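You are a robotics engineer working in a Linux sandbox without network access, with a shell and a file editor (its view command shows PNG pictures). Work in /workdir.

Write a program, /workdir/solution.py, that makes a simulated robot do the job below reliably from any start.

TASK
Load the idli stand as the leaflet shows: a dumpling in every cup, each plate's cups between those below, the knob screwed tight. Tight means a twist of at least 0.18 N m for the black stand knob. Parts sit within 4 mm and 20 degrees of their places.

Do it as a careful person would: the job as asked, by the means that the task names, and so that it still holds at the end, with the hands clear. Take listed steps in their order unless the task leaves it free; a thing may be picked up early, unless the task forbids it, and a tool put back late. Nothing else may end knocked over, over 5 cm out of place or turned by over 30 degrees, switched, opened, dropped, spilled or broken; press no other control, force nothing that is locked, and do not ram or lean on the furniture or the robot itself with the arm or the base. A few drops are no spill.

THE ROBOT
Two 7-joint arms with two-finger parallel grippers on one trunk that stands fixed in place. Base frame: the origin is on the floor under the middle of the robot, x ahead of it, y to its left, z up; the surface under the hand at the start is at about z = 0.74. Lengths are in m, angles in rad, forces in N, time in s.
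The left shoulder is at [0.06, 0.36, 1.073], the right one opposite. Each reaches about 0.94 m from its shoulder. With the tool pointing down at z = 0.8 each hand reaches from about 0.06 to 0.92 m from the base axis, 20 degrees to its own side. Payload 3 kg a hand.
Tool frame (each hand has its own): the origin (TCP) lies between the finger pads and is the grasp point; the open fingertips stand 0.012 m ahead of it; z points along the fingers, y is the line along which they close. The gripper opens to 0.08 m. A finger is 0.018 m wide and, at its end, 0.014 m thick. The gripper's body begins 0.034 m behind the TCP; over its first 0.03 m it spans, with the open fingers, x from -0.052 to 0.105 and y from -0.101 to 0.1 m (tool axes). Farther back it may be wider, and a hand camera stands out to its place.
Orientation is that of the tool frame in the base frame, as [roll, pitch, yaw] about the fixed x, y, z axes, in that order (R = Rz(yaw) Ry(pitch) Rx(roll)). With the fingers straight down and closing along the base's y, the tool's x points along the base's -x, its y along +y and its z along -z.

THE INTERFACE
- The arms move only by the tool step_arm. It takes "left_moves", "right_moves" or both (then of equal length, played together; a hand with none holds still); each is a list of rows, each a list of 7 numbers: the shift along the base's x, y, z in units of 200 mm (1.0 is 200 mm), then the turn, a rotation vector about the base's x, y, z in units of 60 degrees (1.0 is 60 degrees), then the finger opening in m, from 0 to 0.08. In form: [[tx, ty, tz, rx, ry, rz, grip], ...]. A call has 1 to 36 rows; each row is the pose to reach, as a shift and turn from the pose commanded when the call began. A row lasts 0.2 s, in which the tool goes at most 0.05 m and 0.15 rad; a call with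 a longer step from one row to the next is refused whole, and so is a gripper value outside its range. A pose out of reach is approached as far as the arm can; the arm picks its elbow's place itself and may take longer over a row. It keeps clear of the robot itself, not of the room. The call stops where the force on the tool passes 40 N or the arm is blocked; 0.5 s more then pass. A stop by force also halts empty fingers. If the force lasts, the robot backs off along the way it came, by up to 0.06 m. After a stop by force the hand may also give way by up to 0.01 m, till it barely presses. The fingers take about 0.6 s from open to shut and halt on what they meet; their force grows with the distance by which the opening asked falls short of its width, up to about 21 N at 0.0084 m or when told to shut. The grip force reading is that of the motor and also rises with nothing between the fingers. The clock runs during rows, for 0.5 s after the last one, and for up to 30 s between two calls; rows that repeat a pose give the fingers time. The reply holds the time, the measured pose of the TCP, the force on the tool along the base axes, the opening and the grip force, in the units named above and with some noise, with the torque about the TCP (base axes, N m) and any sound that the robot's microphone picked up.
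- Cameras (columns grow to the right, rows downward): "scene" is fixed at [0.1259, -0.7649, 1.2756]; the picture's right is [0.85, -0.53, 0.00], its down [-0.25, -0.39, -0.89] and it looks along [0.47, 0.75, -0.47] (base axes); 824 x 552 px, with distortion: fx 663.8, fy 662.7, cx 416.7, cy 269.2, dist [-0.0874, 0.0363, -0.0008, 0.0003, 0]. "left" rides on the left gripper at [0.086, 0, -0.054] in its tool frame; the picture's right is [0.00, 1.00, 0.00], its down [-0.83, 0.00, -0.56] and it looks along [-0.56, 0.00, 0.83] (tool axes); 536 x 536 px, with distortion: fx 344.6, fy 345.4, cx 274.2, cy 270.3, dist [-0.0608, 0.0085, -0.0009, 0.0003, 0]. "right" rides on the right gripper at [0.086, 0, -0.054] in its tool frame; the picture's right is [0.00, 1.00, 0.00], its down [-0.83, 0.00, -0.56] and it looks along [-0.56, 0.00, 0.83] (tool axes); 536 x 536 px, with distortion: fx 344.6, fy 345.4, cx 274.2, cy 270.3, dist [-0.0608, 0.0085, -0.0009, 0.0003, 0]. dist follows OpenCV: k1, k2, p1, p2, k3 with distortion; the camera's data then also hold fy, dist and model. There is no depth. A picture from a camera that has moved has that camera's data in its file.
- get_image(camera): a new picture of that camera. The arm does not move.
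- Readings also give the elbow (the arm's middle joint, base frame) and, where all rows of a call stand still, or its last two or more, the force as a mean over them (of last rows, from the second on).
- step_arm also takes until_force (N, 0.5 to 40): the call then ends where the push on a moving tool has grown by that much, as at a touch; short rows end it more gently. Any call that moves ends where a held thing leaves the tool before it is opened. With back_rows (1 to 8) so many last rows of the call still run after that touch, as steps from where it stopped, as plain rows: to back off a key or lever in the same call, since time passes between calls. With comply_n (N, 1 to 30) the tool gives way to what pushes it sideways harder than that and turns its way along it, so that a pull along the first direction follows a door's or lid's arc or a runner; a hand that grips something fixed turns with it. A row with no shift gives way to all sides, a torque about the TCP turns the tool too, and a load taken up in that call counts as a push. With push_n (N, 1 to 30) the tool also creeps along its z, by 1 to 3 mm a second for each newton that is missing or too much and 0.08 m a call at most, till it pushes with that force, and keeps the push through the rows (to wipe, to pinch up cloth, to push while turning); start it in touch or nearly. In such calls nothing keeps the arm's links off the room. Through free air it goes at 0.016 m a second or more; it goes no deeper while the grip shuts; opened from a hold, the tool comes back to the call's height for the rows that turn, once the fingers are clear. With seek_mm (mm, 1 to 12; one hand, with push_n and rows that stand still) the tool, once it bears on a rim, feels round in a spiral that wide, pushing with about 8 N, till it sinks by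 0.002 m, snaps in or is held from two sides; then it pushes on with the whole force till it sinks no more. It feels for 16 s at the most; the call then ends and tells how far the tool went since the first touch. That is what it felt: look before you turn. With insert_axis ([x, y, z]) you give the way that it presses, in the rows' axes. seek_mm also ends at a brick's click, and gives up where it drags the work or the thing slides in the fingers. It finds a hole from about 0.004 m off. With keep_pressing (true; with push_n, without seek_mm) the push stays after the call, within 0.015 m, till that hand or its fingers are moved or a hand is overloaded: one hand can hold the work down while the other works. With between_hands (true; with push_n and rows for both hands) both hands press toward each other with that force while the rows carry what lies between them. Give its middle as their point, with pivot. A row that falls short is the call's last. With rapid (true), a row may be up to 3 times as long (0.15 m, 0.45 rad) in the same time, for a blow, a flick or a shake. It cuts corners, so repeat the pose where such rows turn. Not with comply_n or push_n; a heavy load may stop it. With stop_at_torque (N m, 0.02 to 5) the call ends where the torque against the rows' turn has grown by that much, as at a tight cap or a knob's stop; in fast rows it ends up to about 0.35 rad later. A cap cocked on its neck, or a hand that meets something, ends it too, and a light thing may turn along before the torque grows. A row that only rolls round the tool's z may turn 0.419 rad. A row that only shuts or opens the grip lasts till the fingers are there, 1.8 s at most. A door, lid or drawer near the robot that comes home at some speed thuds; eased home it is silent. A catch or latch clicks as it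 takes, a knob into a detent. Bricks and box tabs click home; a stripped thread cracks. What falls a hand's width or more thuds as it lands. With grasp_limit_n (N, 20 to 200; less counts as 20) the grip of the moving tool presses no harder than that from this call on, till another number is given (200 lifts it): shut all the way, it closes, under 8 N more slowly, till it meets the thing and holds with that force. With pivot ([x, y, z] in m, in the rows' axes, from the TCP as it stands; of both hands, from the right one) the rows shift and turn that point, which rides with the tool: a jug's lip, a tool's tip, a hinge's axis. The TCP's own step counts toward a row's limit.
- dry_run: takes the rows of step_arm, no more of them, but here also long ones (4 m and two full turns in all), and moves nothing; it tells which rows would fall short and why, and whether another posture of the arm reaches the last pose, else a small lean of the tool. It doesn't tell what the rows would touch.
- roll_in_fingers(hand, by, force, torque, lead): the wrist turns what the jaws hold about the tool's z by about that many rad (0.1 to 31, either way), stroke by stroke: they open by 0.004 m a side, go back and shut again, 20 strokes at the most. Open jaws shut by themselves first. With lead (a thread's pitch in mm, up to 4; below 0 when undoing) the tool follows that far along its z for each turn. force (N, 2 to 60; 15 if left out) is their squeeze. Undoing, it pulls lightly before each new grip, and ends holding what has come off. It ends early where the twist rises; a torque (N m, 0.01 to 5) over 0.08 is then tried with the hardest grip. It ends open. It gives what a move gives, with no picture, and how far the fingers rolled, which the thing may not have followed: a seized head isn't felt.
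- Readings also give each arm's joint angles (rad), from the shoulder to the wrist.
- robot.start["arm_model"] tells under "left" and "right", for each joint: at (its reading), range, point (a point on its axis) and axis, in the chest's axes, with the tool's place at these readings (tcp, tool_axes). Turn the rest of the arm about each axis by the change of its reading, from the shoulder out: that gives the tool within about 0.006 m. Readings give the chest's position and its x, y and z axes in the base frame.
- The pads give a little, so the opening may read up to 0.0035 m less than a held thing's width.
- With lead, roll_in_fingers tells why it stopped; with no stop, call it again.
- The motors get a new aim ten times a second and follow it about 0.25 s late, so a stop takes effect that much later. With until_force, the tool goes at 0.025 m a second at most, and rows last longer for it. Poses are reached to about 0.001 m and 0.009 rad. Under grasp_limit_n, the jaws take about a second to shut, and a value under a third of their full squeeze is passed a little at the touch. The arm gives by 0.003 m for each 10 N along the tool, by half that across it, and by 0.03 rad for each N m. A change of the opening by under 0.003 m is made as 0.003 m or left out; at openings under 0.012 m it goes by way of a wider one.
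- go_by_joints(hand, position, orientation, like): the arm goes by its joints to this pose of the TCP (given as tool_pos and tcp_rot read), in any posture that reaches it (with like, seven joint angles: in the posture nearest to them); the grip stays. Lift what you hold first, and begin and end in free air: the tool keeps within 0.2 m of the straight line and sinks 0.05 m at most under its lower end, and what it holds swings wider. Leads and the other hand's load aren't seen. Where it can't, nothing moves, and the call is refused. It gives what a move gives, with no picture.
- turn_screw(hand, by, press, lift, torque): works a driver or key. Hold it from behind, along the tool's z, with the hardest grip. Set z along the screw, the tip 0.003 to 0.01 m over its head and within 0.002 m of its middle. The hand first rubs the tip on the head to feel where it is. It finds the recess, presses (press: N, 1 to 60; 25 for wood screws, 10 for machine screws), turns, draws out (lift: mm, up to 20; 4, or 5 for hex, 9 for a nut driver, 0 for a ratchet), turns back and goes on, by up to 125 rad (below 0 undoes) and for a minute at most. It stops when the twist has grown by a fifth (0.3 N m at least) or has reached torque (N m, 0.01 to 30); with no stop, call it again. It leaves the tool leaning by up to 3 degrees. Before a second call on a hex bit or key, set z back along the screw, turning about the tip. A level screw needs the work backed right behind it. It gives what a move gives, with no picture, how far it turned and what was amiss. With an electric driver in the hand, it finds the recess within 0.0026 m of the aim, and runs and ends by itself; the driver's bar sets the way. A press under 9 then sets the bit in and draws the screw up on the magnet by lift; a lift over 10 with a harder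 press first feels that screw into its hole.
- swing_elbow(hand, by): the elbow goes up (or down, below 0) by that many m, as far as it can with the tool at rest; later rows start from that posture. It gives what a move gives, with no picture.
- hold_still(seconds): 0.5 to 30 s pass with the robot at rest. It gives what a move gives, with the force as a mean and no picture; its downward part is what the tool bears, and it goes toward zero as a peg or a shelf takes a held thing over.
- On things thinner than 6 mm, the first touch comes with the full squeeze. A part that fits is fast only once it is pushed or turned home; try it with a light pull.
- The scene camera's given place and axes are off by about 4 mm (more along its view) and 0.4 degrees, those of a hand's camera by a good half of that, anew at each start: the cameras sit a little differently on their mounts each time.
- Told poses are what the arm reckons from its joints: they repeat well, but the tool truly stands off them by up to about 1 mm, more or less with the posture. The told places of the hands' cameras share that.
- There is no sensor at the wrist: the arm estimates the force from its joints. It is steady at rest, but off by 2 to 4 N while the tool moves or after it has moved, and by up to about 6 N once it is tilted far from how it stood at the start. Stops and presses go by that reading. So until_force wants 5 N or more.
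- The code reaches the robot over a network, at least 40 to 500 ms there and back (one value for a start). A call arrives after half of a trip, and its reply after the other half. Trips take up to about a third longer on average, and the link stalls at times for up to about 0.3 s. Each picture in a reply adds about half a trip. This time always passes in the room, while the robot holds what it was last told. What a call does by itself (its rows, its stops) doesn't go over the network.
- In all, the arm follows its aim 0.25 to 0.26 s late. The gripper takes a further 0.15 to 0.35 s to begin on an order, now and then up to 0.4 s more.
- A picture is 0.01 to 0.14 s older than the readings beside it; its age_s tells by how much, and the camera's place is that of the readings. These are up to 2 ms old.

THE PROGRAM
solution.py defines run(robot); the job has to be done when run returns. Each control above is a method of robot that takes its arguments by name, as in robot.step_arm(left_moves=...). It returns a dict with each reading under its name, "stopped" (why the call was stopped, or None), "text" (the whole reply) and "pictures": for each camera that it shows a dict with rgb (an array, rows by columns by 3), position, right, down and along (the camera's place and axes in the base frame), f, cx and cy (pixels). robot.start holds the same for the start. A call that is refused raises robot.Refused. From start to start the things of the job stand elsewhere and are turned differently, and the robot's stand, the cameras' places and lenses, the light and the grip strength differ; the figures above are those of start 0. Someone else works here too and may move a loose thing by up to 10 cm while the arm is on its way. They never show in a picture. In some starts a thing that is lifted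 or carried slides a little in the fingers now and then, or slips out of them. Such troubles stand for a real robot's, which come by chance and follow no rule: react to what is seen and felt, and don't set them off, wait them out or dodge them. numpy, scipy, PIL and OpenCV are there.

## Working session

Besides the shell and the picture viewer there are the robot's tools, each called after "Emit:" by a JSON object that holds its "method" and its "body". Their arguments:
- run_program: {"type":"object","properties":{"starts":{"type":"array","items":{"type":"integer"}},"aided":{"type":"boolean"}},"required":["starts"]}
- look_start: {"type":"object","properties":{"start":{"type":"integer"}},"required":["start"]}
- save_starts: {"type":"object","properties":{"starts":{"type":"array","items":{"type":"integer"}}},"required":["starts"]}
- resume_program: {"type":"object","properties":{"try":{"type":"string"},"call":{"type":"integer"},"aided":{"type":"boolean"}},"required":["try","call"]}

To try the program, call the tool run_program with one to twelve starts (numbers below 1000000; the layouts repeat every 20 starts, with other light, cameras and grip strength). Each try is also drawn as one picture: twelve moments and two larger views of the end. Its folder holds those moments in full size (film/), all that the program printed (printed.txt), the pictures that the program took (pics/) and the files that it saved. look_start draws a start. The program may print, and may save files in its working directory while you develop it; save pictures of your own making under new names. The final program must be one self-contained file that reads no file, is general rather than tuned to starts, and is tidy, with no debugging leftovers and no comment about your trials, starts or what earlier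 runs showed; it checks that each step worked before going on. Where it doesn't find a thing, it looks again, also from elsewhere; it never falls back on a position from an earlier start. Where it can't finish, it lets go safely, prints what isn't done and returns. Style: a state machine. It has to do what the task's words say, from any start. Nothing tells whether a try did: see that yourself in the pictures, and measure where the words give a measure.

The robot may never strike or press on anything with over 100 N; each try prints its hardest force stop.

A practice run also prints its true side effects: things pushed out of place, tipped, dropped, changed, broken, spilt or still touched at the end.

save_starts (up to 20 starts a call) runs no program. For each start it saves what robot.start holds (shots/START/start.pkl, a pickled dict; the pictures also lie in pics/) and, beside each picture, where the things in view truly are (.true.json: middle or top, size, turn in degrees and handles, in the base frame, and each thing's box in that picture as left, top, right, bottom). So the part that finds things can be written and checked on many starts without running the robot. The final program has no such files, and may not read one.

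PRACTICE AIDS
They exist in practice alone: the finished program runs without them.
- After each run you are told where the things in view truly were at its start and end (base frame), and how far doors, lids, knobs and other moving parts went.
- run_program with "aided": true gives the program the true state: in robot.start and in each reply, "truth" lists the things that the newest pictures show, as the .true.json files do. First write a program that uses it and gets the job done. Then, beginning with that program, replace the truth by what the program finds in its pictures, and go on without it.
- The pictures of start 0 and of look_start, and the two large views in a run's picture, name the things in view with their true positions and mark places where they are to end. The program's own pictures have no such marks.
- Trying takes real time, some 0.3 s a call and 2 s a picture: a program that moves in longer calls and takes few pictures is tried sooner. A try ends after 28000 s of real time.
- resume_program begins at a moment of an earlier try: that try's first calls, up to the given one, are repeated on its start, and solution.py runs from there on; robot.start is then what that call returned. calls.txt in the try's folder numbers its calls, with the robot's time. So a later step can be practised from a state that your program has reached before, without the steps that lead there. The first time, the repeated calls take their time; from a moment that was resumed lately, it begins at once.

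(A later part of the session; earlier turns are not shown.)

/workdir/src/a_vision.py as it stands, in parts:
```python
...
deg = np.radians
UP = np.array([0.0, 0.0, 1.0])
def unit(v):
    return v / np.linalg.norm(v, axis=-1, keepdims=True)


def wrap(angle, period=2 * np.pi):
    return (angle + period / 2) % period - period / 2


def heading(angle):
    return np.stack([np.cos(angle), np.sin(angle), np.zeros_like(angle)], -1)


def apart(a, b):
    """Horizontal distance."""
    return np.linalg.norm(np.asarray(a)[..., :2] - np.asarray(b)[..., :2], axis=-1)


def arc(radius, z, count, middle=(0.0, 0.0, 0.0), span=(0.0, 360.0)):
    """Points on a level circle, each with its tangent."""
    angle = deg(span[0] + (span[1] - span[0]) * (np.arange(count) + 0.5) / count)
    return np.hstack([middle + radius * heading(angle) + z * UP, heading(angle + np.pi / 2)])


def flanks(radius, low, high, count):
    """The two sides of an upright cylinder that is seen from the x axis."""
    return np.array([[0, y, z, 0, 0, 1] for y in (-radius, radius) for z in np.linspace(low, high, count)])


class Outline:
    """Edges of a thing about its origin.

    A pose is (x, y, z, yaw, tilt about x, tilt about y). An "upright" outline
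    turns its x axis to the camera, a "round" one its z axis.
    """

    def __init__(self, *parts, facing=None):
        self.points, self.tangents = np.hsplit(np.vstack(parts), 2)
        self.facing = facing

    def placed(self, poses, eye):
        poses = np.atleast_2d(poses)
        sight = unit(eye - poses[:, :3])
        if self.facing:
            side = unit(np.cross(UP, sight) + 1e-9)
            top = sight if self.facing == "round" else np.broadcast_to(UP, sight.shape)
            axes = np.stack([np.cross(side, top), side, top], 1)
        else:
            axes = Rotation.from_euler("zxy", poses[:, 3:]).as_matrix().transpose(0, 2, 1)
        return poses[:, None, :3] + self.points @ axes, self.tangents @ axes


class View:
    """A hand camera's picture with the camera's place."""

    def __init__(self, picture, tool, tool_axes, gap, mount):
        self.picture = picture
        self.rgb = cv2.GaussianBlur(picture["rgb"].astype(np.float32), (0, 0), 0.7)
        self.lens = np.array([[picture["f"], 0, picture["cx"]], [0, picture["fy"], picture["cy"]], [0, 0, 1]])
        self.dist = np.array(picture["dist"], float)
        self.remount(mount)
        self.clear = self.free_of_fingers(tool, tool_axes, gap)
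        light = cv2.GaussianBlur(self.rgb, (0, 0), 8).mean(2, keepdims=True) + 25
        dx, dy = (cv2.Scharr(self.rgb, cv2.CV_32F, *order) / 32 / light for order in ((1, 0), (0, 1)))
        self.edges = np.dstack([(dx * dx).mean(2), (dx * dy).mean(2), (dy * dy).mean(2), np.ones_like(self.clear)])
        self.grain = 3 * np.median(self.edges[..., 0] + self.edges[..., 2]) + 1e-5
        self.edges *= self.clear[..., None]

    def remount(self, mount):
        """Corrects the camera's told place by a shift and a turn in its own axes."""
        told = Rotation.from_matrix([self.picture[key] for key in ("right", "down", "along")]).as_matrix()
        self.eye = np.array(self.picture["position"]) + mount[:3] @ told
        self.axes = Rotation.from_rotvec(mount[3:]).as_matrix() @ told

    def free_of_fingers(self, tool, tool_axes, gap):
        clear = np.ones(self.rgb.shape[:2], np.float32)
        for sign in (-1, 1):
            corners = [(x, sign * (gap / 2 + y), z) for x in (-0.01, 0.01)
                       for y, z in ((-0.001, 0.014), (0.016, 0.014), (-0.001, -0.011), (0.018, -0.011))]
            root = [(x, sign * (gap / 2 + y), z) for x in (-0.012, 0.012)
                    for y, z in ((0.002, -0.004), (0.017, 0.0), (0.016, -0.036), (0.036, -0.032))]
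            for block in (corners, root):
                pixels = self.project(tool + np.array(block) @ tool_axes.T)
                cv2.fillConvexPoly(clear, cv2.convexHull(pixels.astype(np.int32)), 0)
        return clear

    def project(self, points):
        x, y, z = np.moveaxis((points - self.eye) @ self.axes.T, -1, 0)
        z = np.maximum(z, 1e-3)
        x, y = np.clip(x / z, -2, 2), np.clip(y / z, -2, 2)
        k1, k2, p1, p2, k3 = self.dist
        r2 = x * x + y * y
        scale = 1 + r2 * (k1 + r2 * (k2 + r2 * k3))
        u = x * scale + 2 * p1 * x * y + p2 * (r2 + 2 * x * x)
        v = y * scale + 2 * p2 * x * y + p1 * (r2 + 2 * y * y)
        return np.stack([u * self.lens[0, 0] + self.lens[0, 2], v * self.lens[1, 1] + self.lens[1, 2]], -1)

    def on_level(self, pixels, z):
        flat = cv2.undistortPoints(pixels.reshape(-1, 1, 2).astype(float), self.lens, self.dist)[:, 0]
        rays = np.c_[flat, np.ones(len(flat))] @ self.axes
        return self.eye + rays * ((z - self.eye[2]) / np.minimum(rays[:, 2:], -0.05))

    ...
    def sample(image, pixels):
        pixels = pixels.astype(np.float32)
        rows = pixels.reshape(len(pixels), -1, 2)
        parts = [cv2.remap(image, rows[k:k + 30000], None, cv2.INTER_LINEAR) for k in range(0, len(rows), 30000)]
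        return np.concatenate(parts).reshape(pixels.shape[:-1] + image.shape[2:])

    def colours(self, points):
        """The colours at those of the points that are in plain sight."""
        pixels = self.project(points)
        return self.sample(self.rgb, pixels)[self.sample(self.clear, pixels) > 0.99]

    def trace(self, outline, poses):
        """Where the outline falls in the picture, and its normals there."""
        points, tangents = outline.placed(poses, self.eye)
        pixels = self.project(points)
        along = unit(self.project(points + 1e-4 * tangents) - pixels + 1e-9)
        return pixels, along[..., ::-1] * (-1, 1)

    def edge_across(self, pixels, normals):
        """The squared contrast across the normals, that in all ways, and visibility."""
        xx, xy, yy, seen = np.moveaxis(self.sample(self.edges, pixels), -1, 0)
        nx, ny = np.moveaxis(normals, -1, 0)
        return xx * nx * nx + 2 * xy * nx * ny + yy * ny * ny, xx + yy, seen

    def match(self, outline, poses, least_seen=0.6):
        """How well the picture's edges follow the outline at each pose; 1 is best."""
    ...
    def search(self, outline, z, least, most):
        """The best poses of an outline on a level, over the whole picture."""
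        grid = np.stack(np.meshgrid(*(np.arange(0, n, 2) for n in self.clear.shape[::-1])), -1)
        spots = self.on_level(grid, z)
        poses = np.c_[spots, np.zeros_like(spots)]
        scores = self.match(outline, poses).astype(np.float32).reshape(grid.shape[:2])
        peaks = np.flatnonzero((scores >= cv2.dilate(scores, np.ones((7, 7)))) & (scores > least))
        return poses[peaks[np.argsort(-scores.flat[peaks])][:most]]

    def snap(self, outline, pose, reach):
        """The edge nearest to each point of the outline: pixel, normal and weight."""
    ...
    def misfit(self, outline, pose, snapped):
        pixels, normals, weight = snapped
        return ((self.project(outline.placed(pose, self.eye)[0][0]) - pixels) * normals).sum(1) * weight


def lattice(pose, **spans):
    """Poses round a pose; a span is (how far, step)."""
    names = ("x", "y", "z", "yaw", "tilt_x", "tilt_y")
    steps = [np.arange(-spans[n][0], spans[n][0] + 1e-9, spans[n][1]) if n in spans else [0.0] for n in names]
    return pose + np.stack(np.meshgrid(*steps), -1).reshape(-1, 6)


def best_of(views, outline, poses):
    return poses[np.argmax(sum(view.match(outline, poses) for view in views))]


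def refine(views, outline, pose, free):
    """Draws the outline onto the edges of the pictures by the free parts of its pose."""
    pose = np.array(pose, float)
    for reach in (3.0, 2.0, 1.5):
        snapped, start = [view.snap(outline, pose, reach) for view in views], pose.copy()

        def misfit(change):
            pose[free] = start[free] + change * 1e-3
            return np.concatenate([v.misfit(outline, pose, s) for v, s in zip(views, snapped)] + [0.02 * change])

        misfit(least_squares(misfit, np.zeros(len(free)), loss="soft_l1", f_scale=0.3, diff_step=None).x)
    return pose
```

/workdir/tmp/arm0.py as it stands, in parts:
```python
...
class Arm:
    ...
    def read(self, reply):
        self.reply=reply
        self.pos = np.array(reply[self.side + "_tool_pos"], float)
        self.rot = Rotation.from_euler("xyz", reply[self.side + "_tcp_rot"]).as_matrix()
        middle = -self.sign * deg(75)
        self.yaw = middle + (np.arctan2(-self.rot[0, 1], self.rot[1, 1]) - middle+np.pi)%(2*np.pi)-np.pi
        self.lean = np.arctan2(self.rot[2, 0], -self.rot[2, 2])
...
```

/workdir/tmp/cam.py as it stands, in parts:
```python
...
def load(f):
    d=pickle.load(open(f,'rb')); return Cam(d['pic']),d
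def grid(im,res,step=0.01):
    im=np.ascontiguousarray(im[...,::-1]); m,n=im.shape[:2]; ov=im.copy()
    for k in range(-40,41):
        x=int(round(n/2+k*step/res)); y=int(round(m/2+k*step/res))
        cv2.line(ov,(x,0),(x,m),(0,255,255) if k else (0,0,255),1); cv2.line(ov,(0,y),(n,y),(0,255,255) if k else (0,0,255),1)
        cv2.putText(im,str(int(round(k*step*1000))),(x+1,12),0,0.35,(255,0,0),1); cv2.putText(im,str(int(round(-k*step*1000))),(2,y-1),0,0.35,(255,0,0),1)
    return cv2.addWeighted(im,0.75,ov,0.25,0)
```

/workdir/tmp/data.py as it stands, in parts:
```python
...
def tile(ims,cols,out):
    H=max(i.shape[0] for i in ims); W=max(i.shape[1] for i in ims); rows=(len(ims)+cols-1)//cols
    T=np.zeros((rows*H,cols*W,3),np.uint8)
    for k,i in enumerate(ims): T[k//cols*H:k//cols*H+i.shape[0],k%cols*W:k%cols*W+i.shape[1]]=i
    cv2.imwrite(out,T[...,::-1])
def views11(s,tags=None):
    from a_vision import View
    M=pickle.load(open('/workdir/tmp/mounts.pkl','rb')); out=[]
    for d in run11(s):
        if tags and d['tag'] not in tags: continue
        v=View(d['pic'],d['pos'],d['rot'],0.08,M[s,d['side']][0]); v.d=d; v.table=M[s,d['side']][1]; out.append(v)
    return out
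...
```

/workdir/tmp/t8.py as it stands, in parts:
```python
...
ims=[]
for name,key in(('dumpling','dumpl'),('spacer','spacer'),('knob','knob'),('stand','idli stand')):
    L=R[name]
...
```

View /workdir/tmp/m.png

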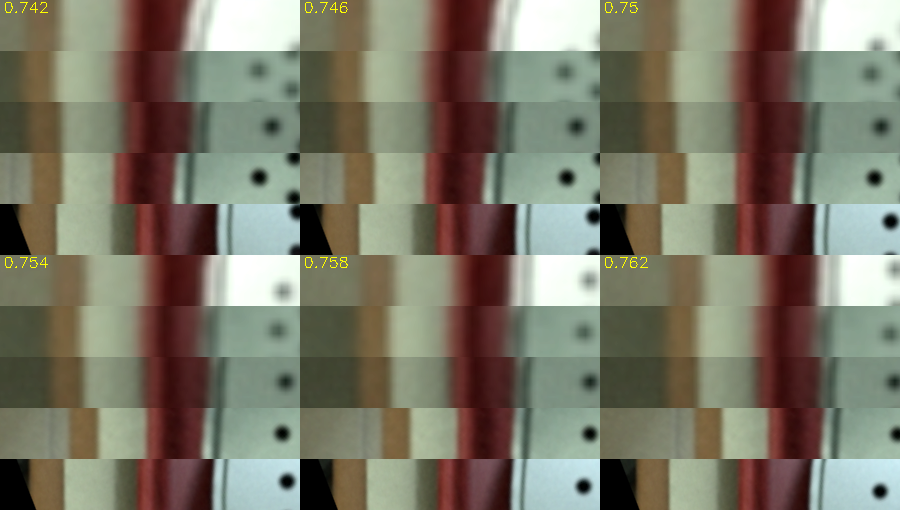

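View /workdir/tmp/m2.png

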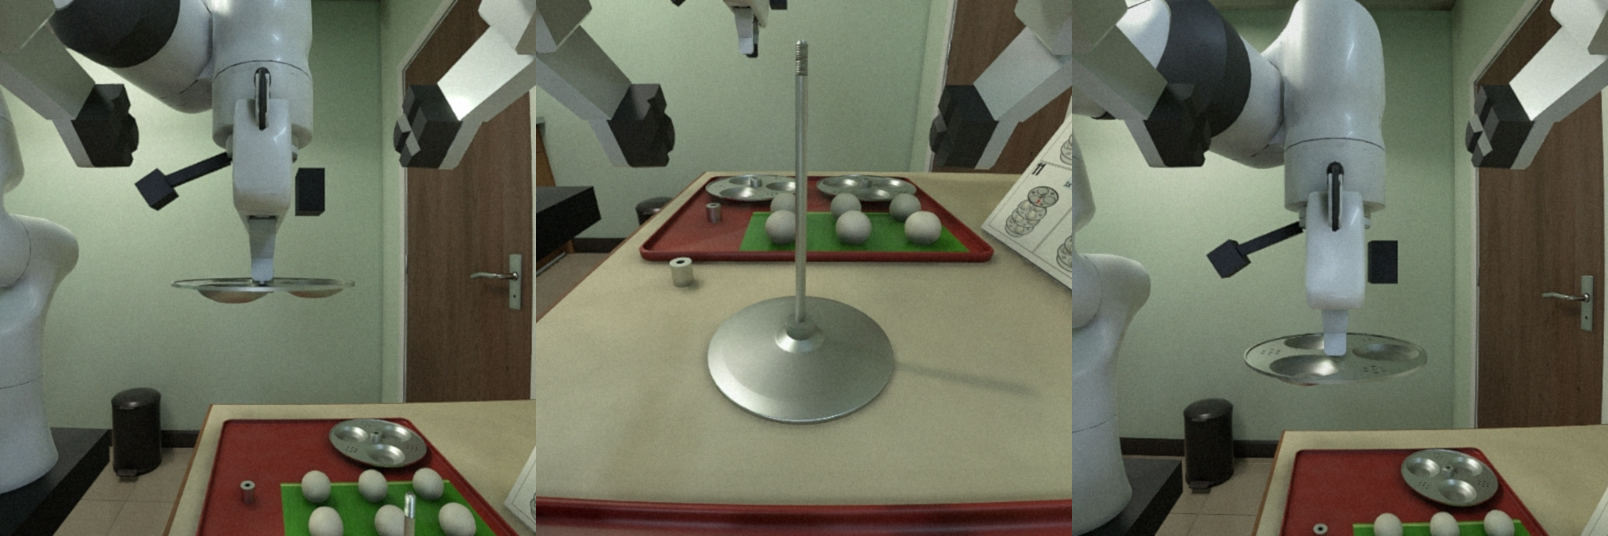

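```bash
cd /workdir; python - <<'E'
s=open('src/a_vision.py').read()
s=s.replace('''    def __init__(self, *parts, facing=None):
        self.points, self.tangents = np.hsplit(np.vstack(parts), 2)
        self.facing = facing

    def placed(self, poses, eye):
        poses = np.atleast_2d(poses)
        sight = unit(eye - poses[:, :3])
''','''    def __init__(self, *parts, facing=None, lift=0.0):
        self.points, self.tangents = np.hsplit(np.vstack(parts), 2)
        self.facing, self.lift = facing, lift

    def placed(self, poses, eye):
        poses = np.atleast_2d(poses)
        origins = poses[:, :3] + self.lift * UP
        sight = unit(eye - origins)
''')
s=s.replace("return poses[:, None, :3] + self.points @ axes","return origins[:, None] + self.points @ axes")
s=s.replace('''    turns its x axis to the camera, a "round" one its z axis.
''','''    turns its x axis to the camera, a "round" one its z axis, about a point
    that lies higher than the origin by lift.
''')
s=s.replace('''        spots = self.on_level(grid, z)
        poses = np.c_[spots, np.zeros_like(spots)]
''','''        poses = np.tile(upright(0, 0, z), (grid.size // 2, 1))
        poses[:, :2] = self.on_level(grid, z + outline.lift + outline.points[:, 2].mean())[:, :2]
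''')
s=s.replace('''def arc(radius''','''def upright(x, y, z, yaw=0.0):
    return np.array([x, y, z, yaw, 0.0, 0.0])


def arc(radius''')
s=s.replace('''        self.edges = np.dstack([(dx * dx).mean(2), (dx * dy).mean(2), (dy * dy).mean(2), np.ones_like(self.clear)])
        self.grain = 3 * np.median(self.edges[..., 0] + self.edges[..., 2]) + 1e-5
        self.edges *= self.clear[..., None]
''','''        self.edges = np.dstack([(dx * dx).mean(2), (dx * dy).mean(2), (dy * dy).mean(2), np.ones_like(light)])
        self.grain = 3 * np.median(self.edges[..., 0] + self.edges[..., 2]) + 1e-5
        for block in finger_blocks(gap):
            self.hide(tool + block @ tool_axes.T)
''')
s=s.replace("        self.clear = self.free_of_fingers(tool, tool_axes, gap)\n","")
a=s.index("    def free_of_fingers"); b=s.index("    def project")
s=s[:a]+'''    def hide(self, points):
        """Leaves out what lies behind the hull of these points."""
        cv2.fillConvexPoly(self.edges, cv2.convexHull(self.project(points).astype(np.int32)), (0, 0, 0, 0))

'''+s[b:]
s=s.replace('''class View:''','''def finger_blocks(gap):
    """Corners of the fingers' tips and roots in the tool frame."""
    tip = (0.010, ((-0.001, 0.014), (0.016, 0.014), (-0.001, -0.011), (0.018, -0.011)))
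    root = (0.012, ((0.002, -0.004), (0.017, 0.0), (0.016, -0.036), (0.036, -0.032)))
    return [np.array([(x, sign * (gap / 2 + y), z) for x in (-half, half) for y, z in section])
            for sign in (-1, 1) for half, section in (tip, root)]


class View:''')
s=s.replace('''        pixels = self.project(points)
        return self.sample(self.rgb, pixels)[self.sample(self.clear, pixels) > 0.99]
''','''        return self.sample(self.rgb, self.project(points))[self.shows(points)]
''')
s=s.replace('''    def colours(self, points):''','''    def shows(self, points):
        return self.sample(self.edges, self.project(points))[..., 3] > 0.99

    def colours(self, points):''')
s=s.replace("self.clear.shape[::-1]","self.rgb.shape[1::-1]")
s=s.replace(", diff_step=None","")
open('src/a_vision.py','w').write(s)
E
cat > src/b_things.py <<'E'
from a_vision import *

# Sizes of the things; heights count from a thing's foot.
TRAY, TRAY_RIM = 0.004, 0.012
PLATE_RADIUS, PLATE_FACE, HUB_FOOT, HUB_TOP = 0.0795, 0.012, 0.004, 0.024
CUP_CIRCLE, CUP_TURN, CUP_FLOOR = 0.044, deg(120), 0.001
SPACER_RADIUS, SPACER_TOP = 0.009, 0.022
DUMPLING_RADIUS, DUMPLING_MIDDLE = 0.0187, 0.017
KNOB_RADIUS = 0.0165
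STAND_RADIUS, FIRST_SEAT, TIER, ROD_TOP = 0.060, 0.018, 0.040, 0.172

STEAM_HOLES = [arc(0.0015, PLATE_FACE, 6, 0.0577 * heading(a) + r * heading(b))
               for a in deg([60, 180, 300])
               for r, b in [(0.0, 0.0)] + [(0.0076, b) for b in deg(range(30, 390, 60))]]
CUP_RIMS = [arc(0.029, PLATE_FACE, 30, CUP_CIRCLE * heading(a)) for a in deg([0, 120, 240])]
HOLES = Outline(*STEAM_HOLES)
CUPS = Outline(*CUP_RIMS)
RIM = Outline(arc(PLATE_RADIUS, PLATE_FACE, 40))
PLATE = Outline(*STEAM_HOLES, *CUP_RIMS, arc(PLATE_RADIUS, PLATE_FACE, 60))
SPACER = Outline(arc(SPACER_RADIUS, SPACER_TOP, 24), arc(0.0035, SPACER_TOP, 16))
COLLAR = Outline(arc(SPACER_RADIUS, SPACER_TOP, 24))
DUMPLING = Outline(arc(DUMPLING_RADIUS, 0, 32), facing="round", lift=DUMPLING_MIDDLE)
KNOB = Outline(arc(KNOB_RADIUS, 0.0265, 18, span=(90, 270)), arc(KNOB_RADIUS, 0.013, 18, span=(-90, 90)),
               facing="upright")
FOOT = Outline(arc(STAND_RADIUS, 0.002, 40))
BASE = Outline(arc(STAND_RADIUS, 0.002, 60), arc(0.009, 0.022, 16), flanks(0.003, 0.03, 0.16, 12), facing="upright")
SHAFT_EDGES = flanks(0.003, ROD_TOP - 0.05, ROD_TOP - 0.002, 14)
TIP_EDGES = (arc(0.0021, ROD_TOP, 12), arc(0.003, ROD_TOP - 0.001, 8, span=(90, 270)),
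             arc(0.003, ROD_TOP - 0.014, 8, span=(-70, 70)))
SHAFT = Outline(SHAFT_EDGES, facing="upright")
TIP = Outline(*TIP_EDGES, facing="upright")
ROD = Outline(SHAFT_EDGES, *TIP_EDGES, facing="upright")


def distinct(poses, gap):
    kept = []
    for pose in poses:
        if all(apart(pose, other) > gap for other in kept):
            kept.append(pose)
    return kept


def settle(views, outline, guess, far, free=(0, 1)):
    """The best fit within so far of the guess."""
    span = (far, min(far / 4, 0.001))
    return refine(views, outline, best_of(views, outline, lattice(guess, x=span, y=span)), list(free))


def ring_colours(view, pose, radius, z):
    return view.colours(pose[:3] + arc(radius, z, 16)[:, :3])


def is_red(colours):
    return colours[..., 0] > 1.45 * colours[..., 1:].max(-1)


def fit_plate(view, guess):
    pose = best_of([view], RIM, lattice(guess, x=(0.004, 0.001), y=(0.004, 0.001), z=(0.012, 0.002)))
    pose = best_of([view], PLATE, lattice(pose, x=(0.001, 0.001), y=(0.001, 0.001), yaw=(deg(60), deg(1))))
    near = lattice(pose, x=(0.002, 0.001), y=(0.002, 0.001), z=(0.004, 0.001), yaw=(deg(1), deg(1)))
    return refine([view], PLATE, best_of([view], PLATE, near), [0, 1, 2, 3])


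def is_plate(view, pose):
    return view.match(HOLES, pose)[0] > 0.3 and view.match(PLATE, pose)[0] > 0.45


def find_plates(view, level):
    fits = [fit_plate(view, guess) for guess in view.search(RIM, level, 0.5, 4)]
    return distinct([pose for pose in fits if is_plate(view, pose)], 0.05)


def is_dumpling(view, pose):
    skin = np.vstack([ring_colours(view, pose, radius, DUMPLING_MIDDLE + 0.004) for radius in (0.004, 0.01)])
    if len(skin) < 24 or view.match(DUMPLING, pose)[0] < 0.62:
        return False
    colour = np.median(skin, 0)
    return colour.min() > 0.6 * colour.max() and colour.mean() > 0.75 * np.median(view.rgb[::4, ::4])


def is_spacer(view, pose):
    bore, top = (ring_colours(view, pose, radius, SPACER_TOP) for radius in (0.001, 0.0063))
    if min(len(bore), len(top)) < 14 or view.match(SPACER, pose)[0] < 0.62:
        return False
    return np.median(bore[:, 1]) < 0.85 * np.percentile(top[:, 1], 15)


def is_knob(view, pose):
    head, around = ring_colours(view, pose, 0.011, 0.024), ring_colours(view, pose, 0.028, 0.01)
    if min(len(head), len(around)) < 10 or view.match(KNOB, pose)[0] < 0.55:
        return False
    return np.median(head.max(1)) < 0.65 * np.median(around.max(1)) and not is_red(np.median(head, 0))


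class Kind:
    """How one kind of part looks, what room it takes up and how it is gripped."""

    def __init__(self, name, outline, is_there, balls, grip_height, leans, opening, width):
        self.name, self.outline, self.is_there, self.balls = name, outline, is_there, np.array(balls)
        self.grip_height, self.leans, self.opening, self.width = grip_height, deg(leans), opening, width

    def find(self, view, level):
        if self is PLATES:
            return find_plates(view, level)
        fits = [settle([view], self.outline, guess, 0.002) for guess in view.search(self.outline, level, 0.5, 24)]
        return distinct([pose for pose in fits if self.is_there(view, pose)], 0.015)


def disc(radius, z, ball):
    """Balls (x, y, z, radius) that fill a level disc."""
    rings = [arc(r, z, int(2 * np.pi * r / ball) + 1)[:, :3] for r in np.arange(radius - ball, 0, -2 * ball)]
    return np.insert(np.vstack(rings), 3, ball, axis=1)


PLATES = Kind("plate", PLATE, is_plate, [*disc(PLATE_RADIUS, 0.006, 0.006), (0, 0, 0.016, 0.011)],
              grip_height=0.029, leans=(38, 10), opening=0.04, width=0.019)
SPACERS = Kind("spacer", SPACER, is_spacer, [(0, 0, 0.007, 0.010), (0, 0, 0.014, 0.011)],
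               grip_height=0.024, leans=(38, 10), opening=0.032, width=0.018)
DUMPLINGS = Kind("dumpling", DUMPLING, is_dumpling, [(0, 0, DUMPLING_MIDDLE, 0.019)],
                 grip_height=0.023, leans=(12, 0, 24), opening=0.05, width=0.038)
KNOBS = Kind("knob", KNOB, is_knob, [(0, 0, 0.017, 0.018)],
             grip_height=0.027, leans=(0,), opening=0.048, width=0.034)


def calibrate(views, poses):
    """The camera's offset on its mount, from several views of one plate at rest.

    Gives the offset, the plate's pose and the worst view's misfit in pixels.
    """
    snapped = [view.snap(HOLES, refine([view], HOLES, pose, [0, 1, 2, 3]), 2.0) for view, pose in zip(views, poses)]
    first = upright(*np.mean(poses, 0)[:3], poses[0][3])
    turns = [np.round((pose[3] - first[3]) / CUP_TURN) * CUP_TURN for pose in poses]

    def misfits(change):
        for view, edges, turn in zip(views, snapped, turns):
            view.remount(change[:6] * 1e-3)
            yield view.misfit(HOLES, first + upright(*change[6:9] * 1e-3, change[9] * 1e-3 + turn), edges)

    def cost(change):
        return np.concatenate([*misfits(change), change[:6] / (2.5, 2.5, 5, 5, 5, 5)])

    change = least_squares(cost, np.zeros(10), loss="soft_l1", f_scale=0.5).x
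    worst = max(np.sqrt(np.mean(errors ** 2)) for errors in misfits(change))
    return change[:6] * 1e-3, first + upright(*change[6:] * 1e-3), worst
E
cat > tmp/t11.py <<'E'
from data import *
from b_things import *
import time
out=[];t0=time.time();n=0
for s in (1,3,6,9,12,15):
    for v in views11(s,['survey','rod'])[::2]:
        n+=1
        P=PLATES.find(v,v.table+TRAY)
        for K in (SPACERS,DUMPLINGS,KNOBS):
            for g in v.search(K.outline,v.table+TRAY,0.5,24):
                p=settle([v],K.outline,g,0.002)
                if any(apart(p,q)<0.08 for q in P): continue
                u=v.project(p[:3]+[0,0,0.02]); w=int(v.lens[0,0]*0.03/np.linalg.norm(v.eye-p[:3]))
                out.append((K.name,K.is_there(v,p),v.match(K.outline,p)[0],cv2.resize(cv2.getRectSubPix(v.d['pic']['rgb'],(2*w,2*w),tuple(map(float,u))),(48,48))))
print((time.time()-t0)/n)
pickle.dump(out,open('R.pkl','wb'))
ims=[]
for name in('spacer','dumpling','knob'):
    A=sorted([o for o in out if o[0]==name and o[1]],key=lambda o:o[2])[:96]; B=sorted([o for o in out if o[0]==name and not o[1]],key=lambda o:-o[2])[:96 if name!='knob' else 320]
    if name=='knob': B=[b for b in B if b[3][16:32,16:32].mean()<50][:32]
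    for grp in(A,B):
        for o in grp:
            im=o[3].copy(); cv2.putText(im,f"{o[2]:.2f}",(1,9),0,0.33,(0,255,255) if grp is A else (255,255,0),1); ims.append(im)
        while len(ims)%32: ims.append(np.zeros((48,48,3),np.uint8))
tile(ims,32,'m.png')
E
cd tmp; python t11.py
```

```text
1.9504621293809679
```

View /workdir/tmp/m.png

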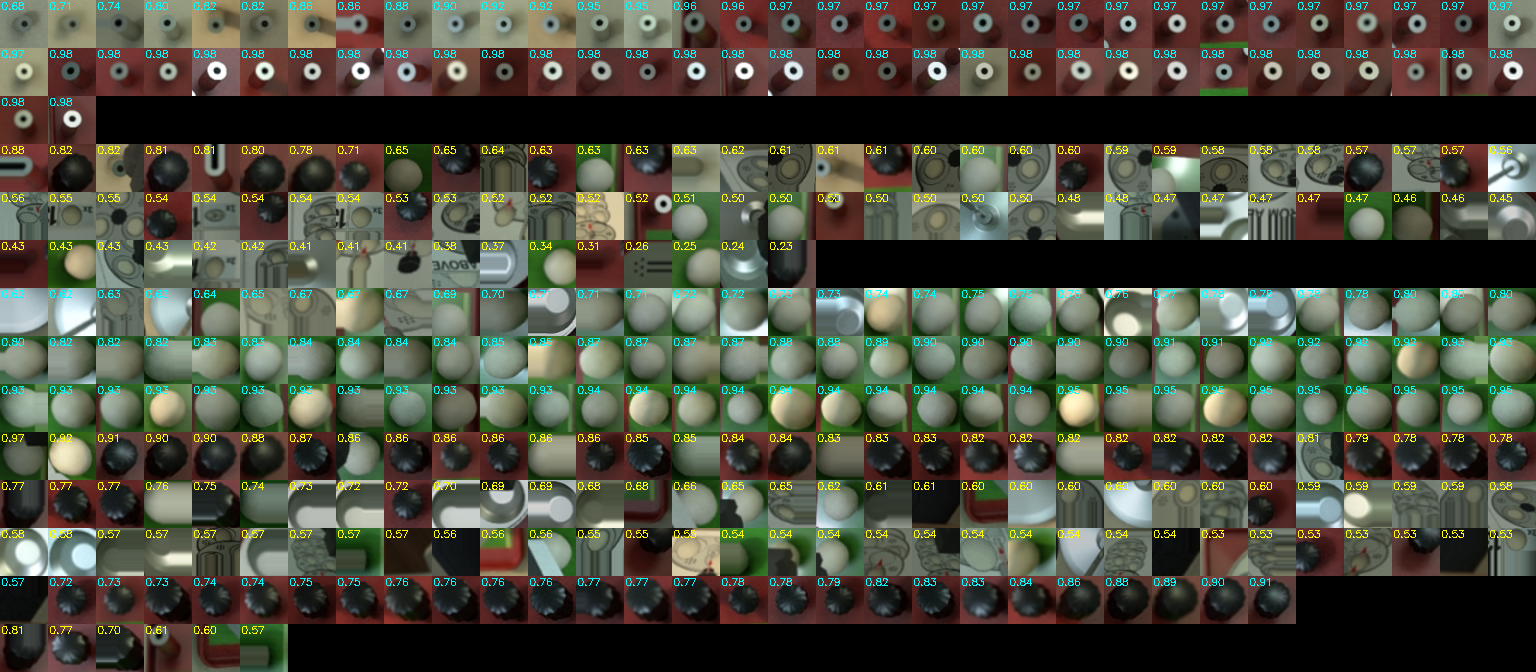

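```bash
cd /workdir; ls src; cat > tmp/t12.py <<'E'
from data import *
from b_things import *
out=[]
SKIN=Outline(arc(0.004,0,8),arc(0.008,0,16),arc(0.012,0,24),facing='round',lift=DUMPLING_MIDDLE)
for s in (1,3,6,9,12,15):
    for v in views11(s,['survey','rod','calib'])[1::2]:
        for g in v.search(DUMPLING,v.table+TRAY,0.5,24):
            p=settle([v],DUMPLING,g,0.002)
            px,n=v.trace(SKIN,p); a,t,seen=v.edge_across(px,n); ok=seen[0]>0.99
            if ok.sum()<40: continue
            c=v.sample(v.rgb,px)[0][ok]; col=np.median(c,0); ppm=v.lens[0,0]/np.linalg.norm(v.eye-p[:3])/1000
            rough=np.sqrt(np.percentile(t[0][ok],80))*ppm
            u=v.project(p[:3]+[0,0,0.02]); w=int(30*ppm)
            out.append((v.match(DUMPLING,p)[0],rough,col.min()/col.max(),col.mean()/np.median(v.rgb[::4,::4]),cv2.resize(cv2.getRectSubPix(v.d['pic']['rgb'],(2*w,2*w),tuple(map(float,u))),(48,48))))
pickle.dump(out,open('R.pkl','wb'))
out=[o for o in out if o[0]>0.55]
G=[o for o in out if o[0]>0.93]
print(len(G),[np.percentile([o[k] for o in G],[0,1,50,99,100]).round(3) for k in(1,2,3)])
out=sorted([o for o in out if o[0]<0.9],key=lambda o:o[1]); ims=[]
for o in out[:320]:
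    im=o[4].copy(); cv2.putText(im,f"{o[0]*100:.0f} {o[1]*1000:.0f}",(1,9),0,0.33,(0,255,255),1); ims.append(im)
tile(ims,32,'m.png')
E
cd tmp; python t12.py
```

```text
a_vision.py
b_things.py
215 [array([0.014, 0.018, 0.029, 0.048, 0.05 ]), array([0.703, 0.707, 0.861, 0.931, 0.933]), array([0.797, 0.86 , 1.414, 2.174, 2.451])]
```

View /workdir/tmp/m.png

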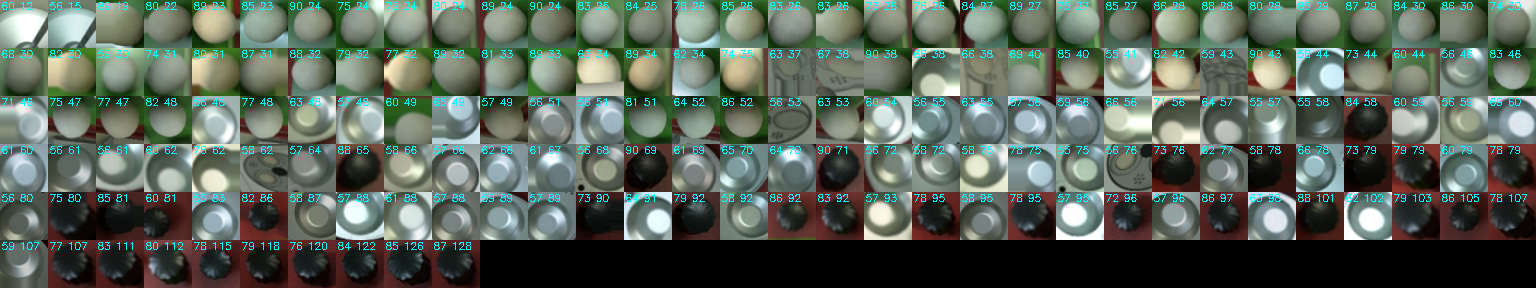

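```bash
cd /workdir; python - <<'E'
s=open('src/b_things.py').read()
a=s.index("def is_dumpling"); b=s.index("def is_spacer")
s=s[:a]+'''def dumpling_likeness(view, pose):
    """High for a pale ball with a clear outline and a smooth skin."""
    pixels, normals = view.trace(SKIN, pose)
    _, contrast, seen = view.edge_across(pixels, normals)
    seen = seen > 0.99
    if seen.mean() < 0.75:
        return 0.0
    colour = np.median(view.sample(view.rgb, pixels)[seen], 0)
    if colour.min() < 0.5 * colour.max() or colour.mean() < 0.55 * view.brightness:
        return 0.0
    pixels_per_mm = view.lens[0, 0] / np.linalg.norm(view.eye - pose[:3]) / 1000
    return view.match(DUMPLING, pose)[0] - 4 * np.sqrt(np.percentile(contrast[seen], 80)) * pixels_per_mm


def is_dumpling(view, pose):
    return dumpling_likeness(view, pose) > 0.55


'''+s[b:]
s=s.replace('''KNOB = Outline(''','''SKIN = Outline(arc(0.004, 0, 8), arc(0.008, 0, 16), arc(0.012, 0, 24), facing="round", lift=DUMPLING_MIDDLE)
KNOB = Outline(''')
s=s.replace("view.match(KNOB, pose)[0] < 0.55","view.match(KNOB, pose)[0] < 0.6")
open('src/b_things.py','w').write(s)
s=open('src/a_vision.py').read()
s=s.replace("        self.remount(mount)\n","        self.brightness = np.median(self.rgb[::4, ::4])\n        self.remount(mount)\n",1)
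open('src/a_vision.py','w').write(s)
E
cat > src/c_arm.py <<'E'
from b_things import *

# A hand pose is (x, y, z, yaw, lean): the fingers point down, lean raises the
# camera's side, and the wrist then stands off toward yaw.
CAMERA, CAMERA_SIGHT = np.array([0.086, 0.0, -0.054]), np.array([-0.562, 0.0, 0.827])
CAMERA_DOWN = deg(34)
TRAVEL = ROD_TOP + 0.055


def attitude(yaw, lean):
    return Rotation.from_euler("yz", [lean, yaw]).as_matrix() @ np.diag([-1.0, 1.0, -1.0])


def hand_pose(point, yaw, lean, local=np.zeros(3)):
    """The pose that brings a point of the tool frame to a point of the room."""
    return np.r_[np.asarray(point)[:3] - attitude(yaw, lean) @ local, yaw, lean]


def at_height(pose, z):
    return np.r_[pose[:2], z, pose[3:]]


def hand_boxes(opening):
    """The hand as boxes (low corner, high corner) in the tool frame."""
    inner = opening / 2
    boxes = [((-0.023, -0.102, -0.046), (0.023, 0.102, -0.034)), ((-0.032, -0.102, -0.107), (0.032, 0.102, -0.046)),
             ((-0.055, -0.03, -0.085), (-0.03, 0.03, -0.042)), ((0.03, -0.006, -0.1), (0.075, 0.006, -0.062)),
             ((0.07, -0.02, -0.087), (0.112, 0.02, -0.046))]
    boxes += [((-x, -y, -0.25), (x, y, -0.107)) for x, y in ((0.046, 0.018), (0.018, 0.046), (0.036, 0.036))]
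    for half, thick, back, front in ((0.009, 0.015, -0.012, 0.012), (0.011, 0.028, -0.034, -0.012)):
        boxes += [((-half, inner, back), (half, inner + thick, front)),
                  ((-half, -inner - thick, back), (half, -inner, front))]
    return np.array(boxes)


class Trouble(Exception):
    """A step did not go as planned."""


class Arm:
    def __init__(self, robot, side):
        self.robot, self.side = robot, side
        self.sign = 1 if side == "left" else -1
        self.shoulder = np.add(robot.start["chest position"], robot.start["arm_model"][side]["point"][0])
        self.mount = np.zeros(6)
        self.table = 0.74
        self.opening = 0.08
        self.read(robot.start)
        self.aim = self.pos, self.axes

    def read(self, reply):
        self.reply = reply
        self.pos = np.array(reply[self.side + "_tool_pos"], float)
        self.axes = Rotation.from_euler("xyz", reply[self.side + "_tcp_rot"]).as_matrix()
        self.gap = reply[self.side + "_finger_gap"]

    @property
    def pose(self):
        """The pose last commanded, with the yaw inside the wrist's range."""
        pos, axes = self.aim
        middle = -self.sign * deg(65)
        yaw = middle + wrap(np.arctan2(-axes[0, 1], axes[1, 1]) - middle)
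        return np.r_[pos, yaw, np.arctan2(axes[2, 0], -axes[2, 2])]

    def point(self, local):
        return self.pos + self.axes @ local

    def play(self, poses, **guard):
        pos, axes = self.aim
        rows = [[*(pose[:3] - pos) / 0.2, *Rotation.from_matrix(attitude(*pose[3:]) @ axes.T).as_rotvec() / deg(60),
                 self.opening] for pose in poses]
        self.read(self.robot.step_arm(**{self.side + "_moves": np.array(rows).tolist()}, **guard))
        self.aim = poses[-1][:3], attitude(*poses[-1][3:])
        stopped = self.reply["stopped"]
        if not stopped and np.linalg.norm(self.pos - self.aim[0]) > 0.01:
            stopped = "the pose was not reached"
        if stopped:
            self.aim = self.pos, self.axes
        return stopped

    def try_move(self, *poses, step=0.045, **guard):
        """Goes through the poses in straight legs; tells why it stopped, if it did."""
        path, here = [], self.pose
        for pose in poses:
            leg = pose - here
            count = int(max(np.linalg.norm(leg[:3]) / step, np.linalg.norm(leg[3:]) / 0.125)) + 1
            path += [here] * bool(path) + list(np.linspace(here, pose, count + 1)[1:])
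            here = pose
        for first in range(0, len(path), 24):
            stopped = self.play(path[first:first + 24], **guard)
            if stopped:
                return stopped
        return None

    def move(self, *poses, **options):
        stopped = self.try_move(*poses, **options)
        if stopped:
            raise Trouble(f"the {self.side} arm stopped: {stopped}")

    def feel_down(self, pose):
        """Lowers the hand gently; tells whether it got there without meeting anything."""
        for _ in range(2):
            stopped = self.try_move(pose, step=0.006, until_force=7)
            if not stopped or self.pos[2] < pose[2] + 0.002:
                return True
            if self.reply[self.side + "_contact_force"][2] > 3:
                break
        return False

    def rise(self):
        if self.pose[2] < self.table + TRAVEL - 0.001:
            self.move(at_height(self.pose, self.table + TRAVEL))

    def travel(self, pose):
        """Up to the height that clears the rod, across, and down to the pose."""
        height = self.table + TRAVEL
        self.rise()
        self.move(*[at_height(pose, height)] * bool(pose[2] < height - 0.001), pose)

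    def set_fingers(self, opening, rows=1):
        self.opening = opening
        self.play([self.pose] * rows)

    def steer(self, local, point):
        """The pose that takes a point of the tool to the given point, going by where it is now."""
        return self.pose + np.r_[point - self.point(local), 0, 0]

    def look(self):
        picture = self.robot.get_image(camera=self.side)["pictures"][self.side]
        return View(picture, self.pos, self.axes, self.gap, self.mount)

    def posture(self, pose):
        """With the elbow up: the wrist's place, its stretch, its bend and its roll."""
        axes = attitude(*pose[3:])
        tool, flange = axes[:, 2], pose[:3] - 0.207 * axes[:, 2]
        wrist = flange
        for _ in range(4):
            stretch, way = np.linalg.norm(wrist - self.shoulder), unit(wrist - self.shoulder)
            dip = np.arccos(np.clip((stretch ** 2 + 0.393 ** 2 - 0.327 ** 2) / (2 * stretch * 0.393), -1, 1)) + deg(12)
            forearm = np.cos(dip) * way - np.sin(dip) * unit(UP - way[2] * way)
            outward = unit(forearm - (forearm @ tool) * tool)
            wrist = flange - 0.088 * outward
        roll = np.arctan2(-outward @ axes[:, 1], -outward @ axes[:, 0])
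        expected = pose[3] - np.arctan2(way[1], way[0])
        return wrist, stretch, np.arccos(forearm @ tool), self.sign * (expected + wrap(roll - expected))

    def strain(self, *poses):
        """How awkward the poses are for the arm; infinite if one is out of its range."""
        worst = 0.0
        for pose in poses:
            _, stretch, bend, roll = self.posture(pose)
            if not (0.25 < stretch < 0.705 and bend > 0.3 and -3.45 < roll < 1.88):
                return np.inf
            worst = max(worst, max(stretch - 0.64, 0) / 0.04 + max(0.6 - bend, 0) / 0.2
                        + max(abs(roll + 0.78) - 2.0, 0) / 0.4 + 0.1 * abs(roll))
        return worst

    def yaws(self):
        return self.sign * deg(np.arange(-230, 101, 5))

    def peer(self, point, distance, lean, yaws=None):
        """The easiest pose from which the camera looks at a point."""
        poses = [hand_pose(point, yaw, lean, CAMERA + distance * CAMERA_SIGHT)
                 for yaw in (self.yaws() if yaws is None else yaws)]
        return min(poses, key=self.strain)

    def park(self):
        self.opening = 0.08
        self.rise()
        self.move(np.array([*(self.shoulder[:2] + (0.33, self.sign * 0.12)), self.table + 0.36, 0.0, 0.0]))
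E
cat > tmp/t13.py <<'E'
from data import *
from c_arm import *
class R: start=pickle.load(open('/workdir/shots/0/start.pkl','rb'))
A={s:Arm(R,s) for s in('left','right')}
for s in A: print(A[s].pose.round(3),[np.round(x,2) for x in A[s].posture(A[s].pose)],R.start[s+'_joint angles'])
for f in sorted(glob.glob('/workdir/runs/00[3-9]*/*.pkl')):
    d=pickle.load(open(f,'rb')); L=d.get('last') if isinstance(d,dict) else None
    if not L: continue
    for s,a in A.items():
        a.read(L); a.aim=a.pos,a.axes
        if a.pos[2]<1.0 and abs(a.axes[2,1])<0.05 and np.linalg.norm(a.pos-d['pic']['position'])<0.12:
            w,st,b,r=a.posture(a.pose); print(f[14:],s,np.degrees(a.pose[3:]).round(),round(st,3),round(b,2),round(r,2),L[s+'_joint angles'])
E
cd tmp; python t13.py
```

```text
[0.562 0.207 0.99  0.002 0.   ] [array([0.48, 0.23, 1.2 ]), np.float64(0.45), np.float64(0.86), np.float64(0.3)] [0.209, 0.031, 0.087, 2.253, -0.003, 0.855, 0.3]
[ 5.78e-01 -2.07e-01  1.06e+00  1.00e-03 -0.00e+00] [array([ 0.49, -0.23,  1.27]), np.float64(0.49), np.float64(1.04), np.float64(0.29)] [0.215, -0.012, 0.072, 2.114, 0.0, 1.042, 0.286]
003_start0/knob_grasp.pkl right [0. 0.] 0.377 0.34 0.63 [0.356, 0.297, 0.239, 2.515, -0.206, 0.346, 0.777]
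003_start0/leaf2.pkl left [ -0. -26.] 0.509 0.32 0.73 [0.361, 0.37, -0.038, 2.047, -0.414, 0.312, 0.696]
003_start0/leaf3.pkl left [  0. -26.] 0.576 0.51 0.91 [0.569, 0.536, -0.04, 1.756, -0.447, 0.508, 0.895]
003_start0/plate_grasp.pkl left [-0.  0.] 0.332 0.27 -0.16 [-0.058, 0.209, -0.091, 2.665, 0.063, 0.269, -0.208]
003_start0/plate_top.pkl left [-0. 34.] 0.5 1.27 -0.08 [-0.005, 0.396, -0.115, 2.079, -0.026, 1.267, -0.11]
003_start0/rod_top.pkl left [0. 0.] 0.483 0.78 0.56 [0.374, 0.222, 0.185, 2.149, -0.051, 0.773, 0.593]
003_start0/spacer_grasp.pkl left [-0.  0.] 0.295 0.22 0.17 [0.195, 0.145, -0.026, 2.784, 0.009, 0.215, 0.162]
004_start0/held0.pkl left [0. 0.] 0.34 0.17 -0.16 [-0.072, 0.339, -0.063, 2.637, 0.126, 0.169, -0.253]
004_start0/held1.pkl left [0. 0.] 0.338 0.7 -0.16 [-0.024, -0.202, -0.14, 2.648, -0.044, 0.696, -0.126]
004_start0/side_stand.pkl right [ 90. -29.] 0.474 0.52 -1.81 [0.792, 0.358, -0.216, 2.166, 1.035, 0.578, -1.855]
004_start0/side_stand2.pkl right [ 90. -29.] 0.49 0.6 -1.54 [0.859, 0.257, -0.237, 2.11, 0.831, 0.639, -1.581]
005_start0/dump.pkl left [0. 0.] 0.391 0.24 0.13 [0.105, 0.436, 0.019, 2.47, -0.063, 0.239, 0.185]
005_start0/dump2.pkl left [ 0. -0.] 0.389 0.74 0.13 [0.082, -0.079, 0.051, 2.478, 0.005, 0.738, 0.127]
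005_start0/p1.pkl left [-0. -0.] 0.489 0.85 0.56 [0.318, 0.176, 0.246, 2.128, -0.056, 0.843, 0.597]
005_start0/p2.pkl left [-0.  0.] 0.49 0.85 0.55 [0.29, 0.18, 0.274, 2.121, -0.061, 0.852, 0.597]
005_start0/side_stand.pkl right [ 90. -29.] 0.474 0.52 -1.8 [0.485, 0.349, 0.105, 2.183, 0.895, 0.494, -1.773]
005_start0/sp.pkl left [0. 0.] 0.304 0.73 0.17 [0.093, -0.342, 0.077, 2.756, 0.038, 0.728, 0.138]
006_start0/lift.pkl left [-0. 38.] 0.483 1.5 -0.09 [-0.017, 0.159, -0.108, 2.147, -0.065, 1.497, -0.11]
006_start0/p_above.pkl left [ 0. 38.] 0.612 1.61 0.38 [0.335, 0.567, 0.148, 1.587, 0.215, 1.592, 0.424]
006_start0/p_deep.pkl left [ 0. 38.] 0.609 1.4 0.33 [0.347, 0.766, 0.138, 1.604, 0.199, 1.382, 0.38]
006_start0/p_side.pkl right [ 90. -52.] 0.429 0.92 -2.35 [0.222, 0.182, 0.0, 2.344, 1.292, 0.92, -2.349]
006_start0/past.pkl left [ 0. 38.] 0.711 1.96 0.41 [0.328, 1.014, 0.126, 0.777, 0.162, 1.958, 0.445]
006_start0/post.pkl left [ 0. 38.] 0.481 1.11 -0.06 [-0.028, 0.545, -0.098, 2.155, -0.033, 1.108, -0.098]
006_start0/pre.pkl left [-0. 38.] 0.481 1.11 -0.06 [-0.026, 0.545, -0.098, 2.155, -0.038, 1.107, -0.101]
006_start0/s_above.pkl left [-172.   38.] 0.432 0.43 -1.28 [0.031, 0.178, 0.552, 2.325, -1.377, 0.504, -1.244]
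006_start0/s_deep.pkl left [-172.   38.] 0.468 0.41 -0.83 [0.096, 0.511, 0.487, 2.222, -1.815, 0.602, -0.866]
006_start0/s_side.pkl right [ 90. -52.] 0.428 0.92 -2.35 [0.222, 0.182, 0.0, 2.344, 1.292, 0.92, -2.349]
006_start0/sp.pkl left [-172.   38.] 0.305 0.15 -1.89 [-0.23, -0.387, 0.211, 2.859, -1.845, 0.003, -1.159]
006_start0/spre.pkl left [-172.   38.] 0.331 0.51 -0.11 [0.122, 0.309, 0.066, 2.674, -2.69, 0.527, -0.15]
007_start0/d0.pkl left [-35.  12.] 0.563 0.84 -0.07 [0.356, 0.696, 0.18, 1.815, -0.182, 0.85, 0.026]
007_start0/d120.pkl left [-205.   12.] 0.411 0.06 -2.82 [0.176, 0.499, 0.229, 2.346, -0.777, 0.134, -2.449]
007_start0/d240.pkl left [-85.  12.] 0.517 0.7 -0.63 [0.403, 0.609, 0.26, 2.004, -0.475, 0.738, -0.469]
007_start0/knob0.pkl right [ 0. 38.] 0.503 1.17 0.29 [0.316, 0.527, 0.218, 2.075, 0.234, 1.141, 0.375]
007_start0/knob1.pkl right [-0. 38.] 0.548 1.26 0.29 [0.304, 0.625, 0.19, 1.89, 0.195, 1.237, 0.374]
007_start0/knob2.pkl right [90. 38.] 0.484 1.09 -0.4 [0.522, 0.501, 0.279, 2.129, -0.637, 1.154, -0.314]
007_start0/knob3.pkl right [ 0. -0.] 0.382 0.31 0.65 [0.456, 0.328, 0.157, 2.499, -0.175, 0.321, 0.77]
007_start0/knob_held.pkl right [-0. -0.] 0.39 0.77 0.64 [0.4, -0.106, 0.243, 2.478, 0.042, 0.766, 0.611]
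007_start0/knob_side.pkl left [-90. -52.] 0.421 1.06 -2.29 [-0.487, 0.068, 0.539, 2.375, 1.1, 1.026, -2.288]
008_start0/a.pkl left [-85.  12.] 0.478 0.51 -0.95 [0.084, 0.562, 0.045, 2.162, -0.489, 0.513, -0.916]
008_start0/b.pkl left [-85.  12.] 0.478 0.51 -0.95 [0.084, 0.562, 0.045, 2.162, -0.489, 0.513, -0.918]
008_start0/c.pkl left [-85.  12.] 0.47 0.57 -1.0 [0.061, 0.461, 0.075, 2.192, -0.45, 0.581, -0.958]
009_start0/a.pkl left [-85.  12.] 0.478 0.51 -0.95 [0.084, 0.562, 0.045, 2.162, -0.489, 0.513, -0.916]
009_start0/b.pkl left [-85.  12.] 0.478 0.51 -0.95 [0.084, 0.562, 0.045, 2.162, -0.489, 0.513, -0.918]
009_start0/c.pkl left [-85.  12.] 0.47 0.57 -1.0 [0.061, 0.464, 0.073, 2.192, -0.452, 0.579, -0.958]
```

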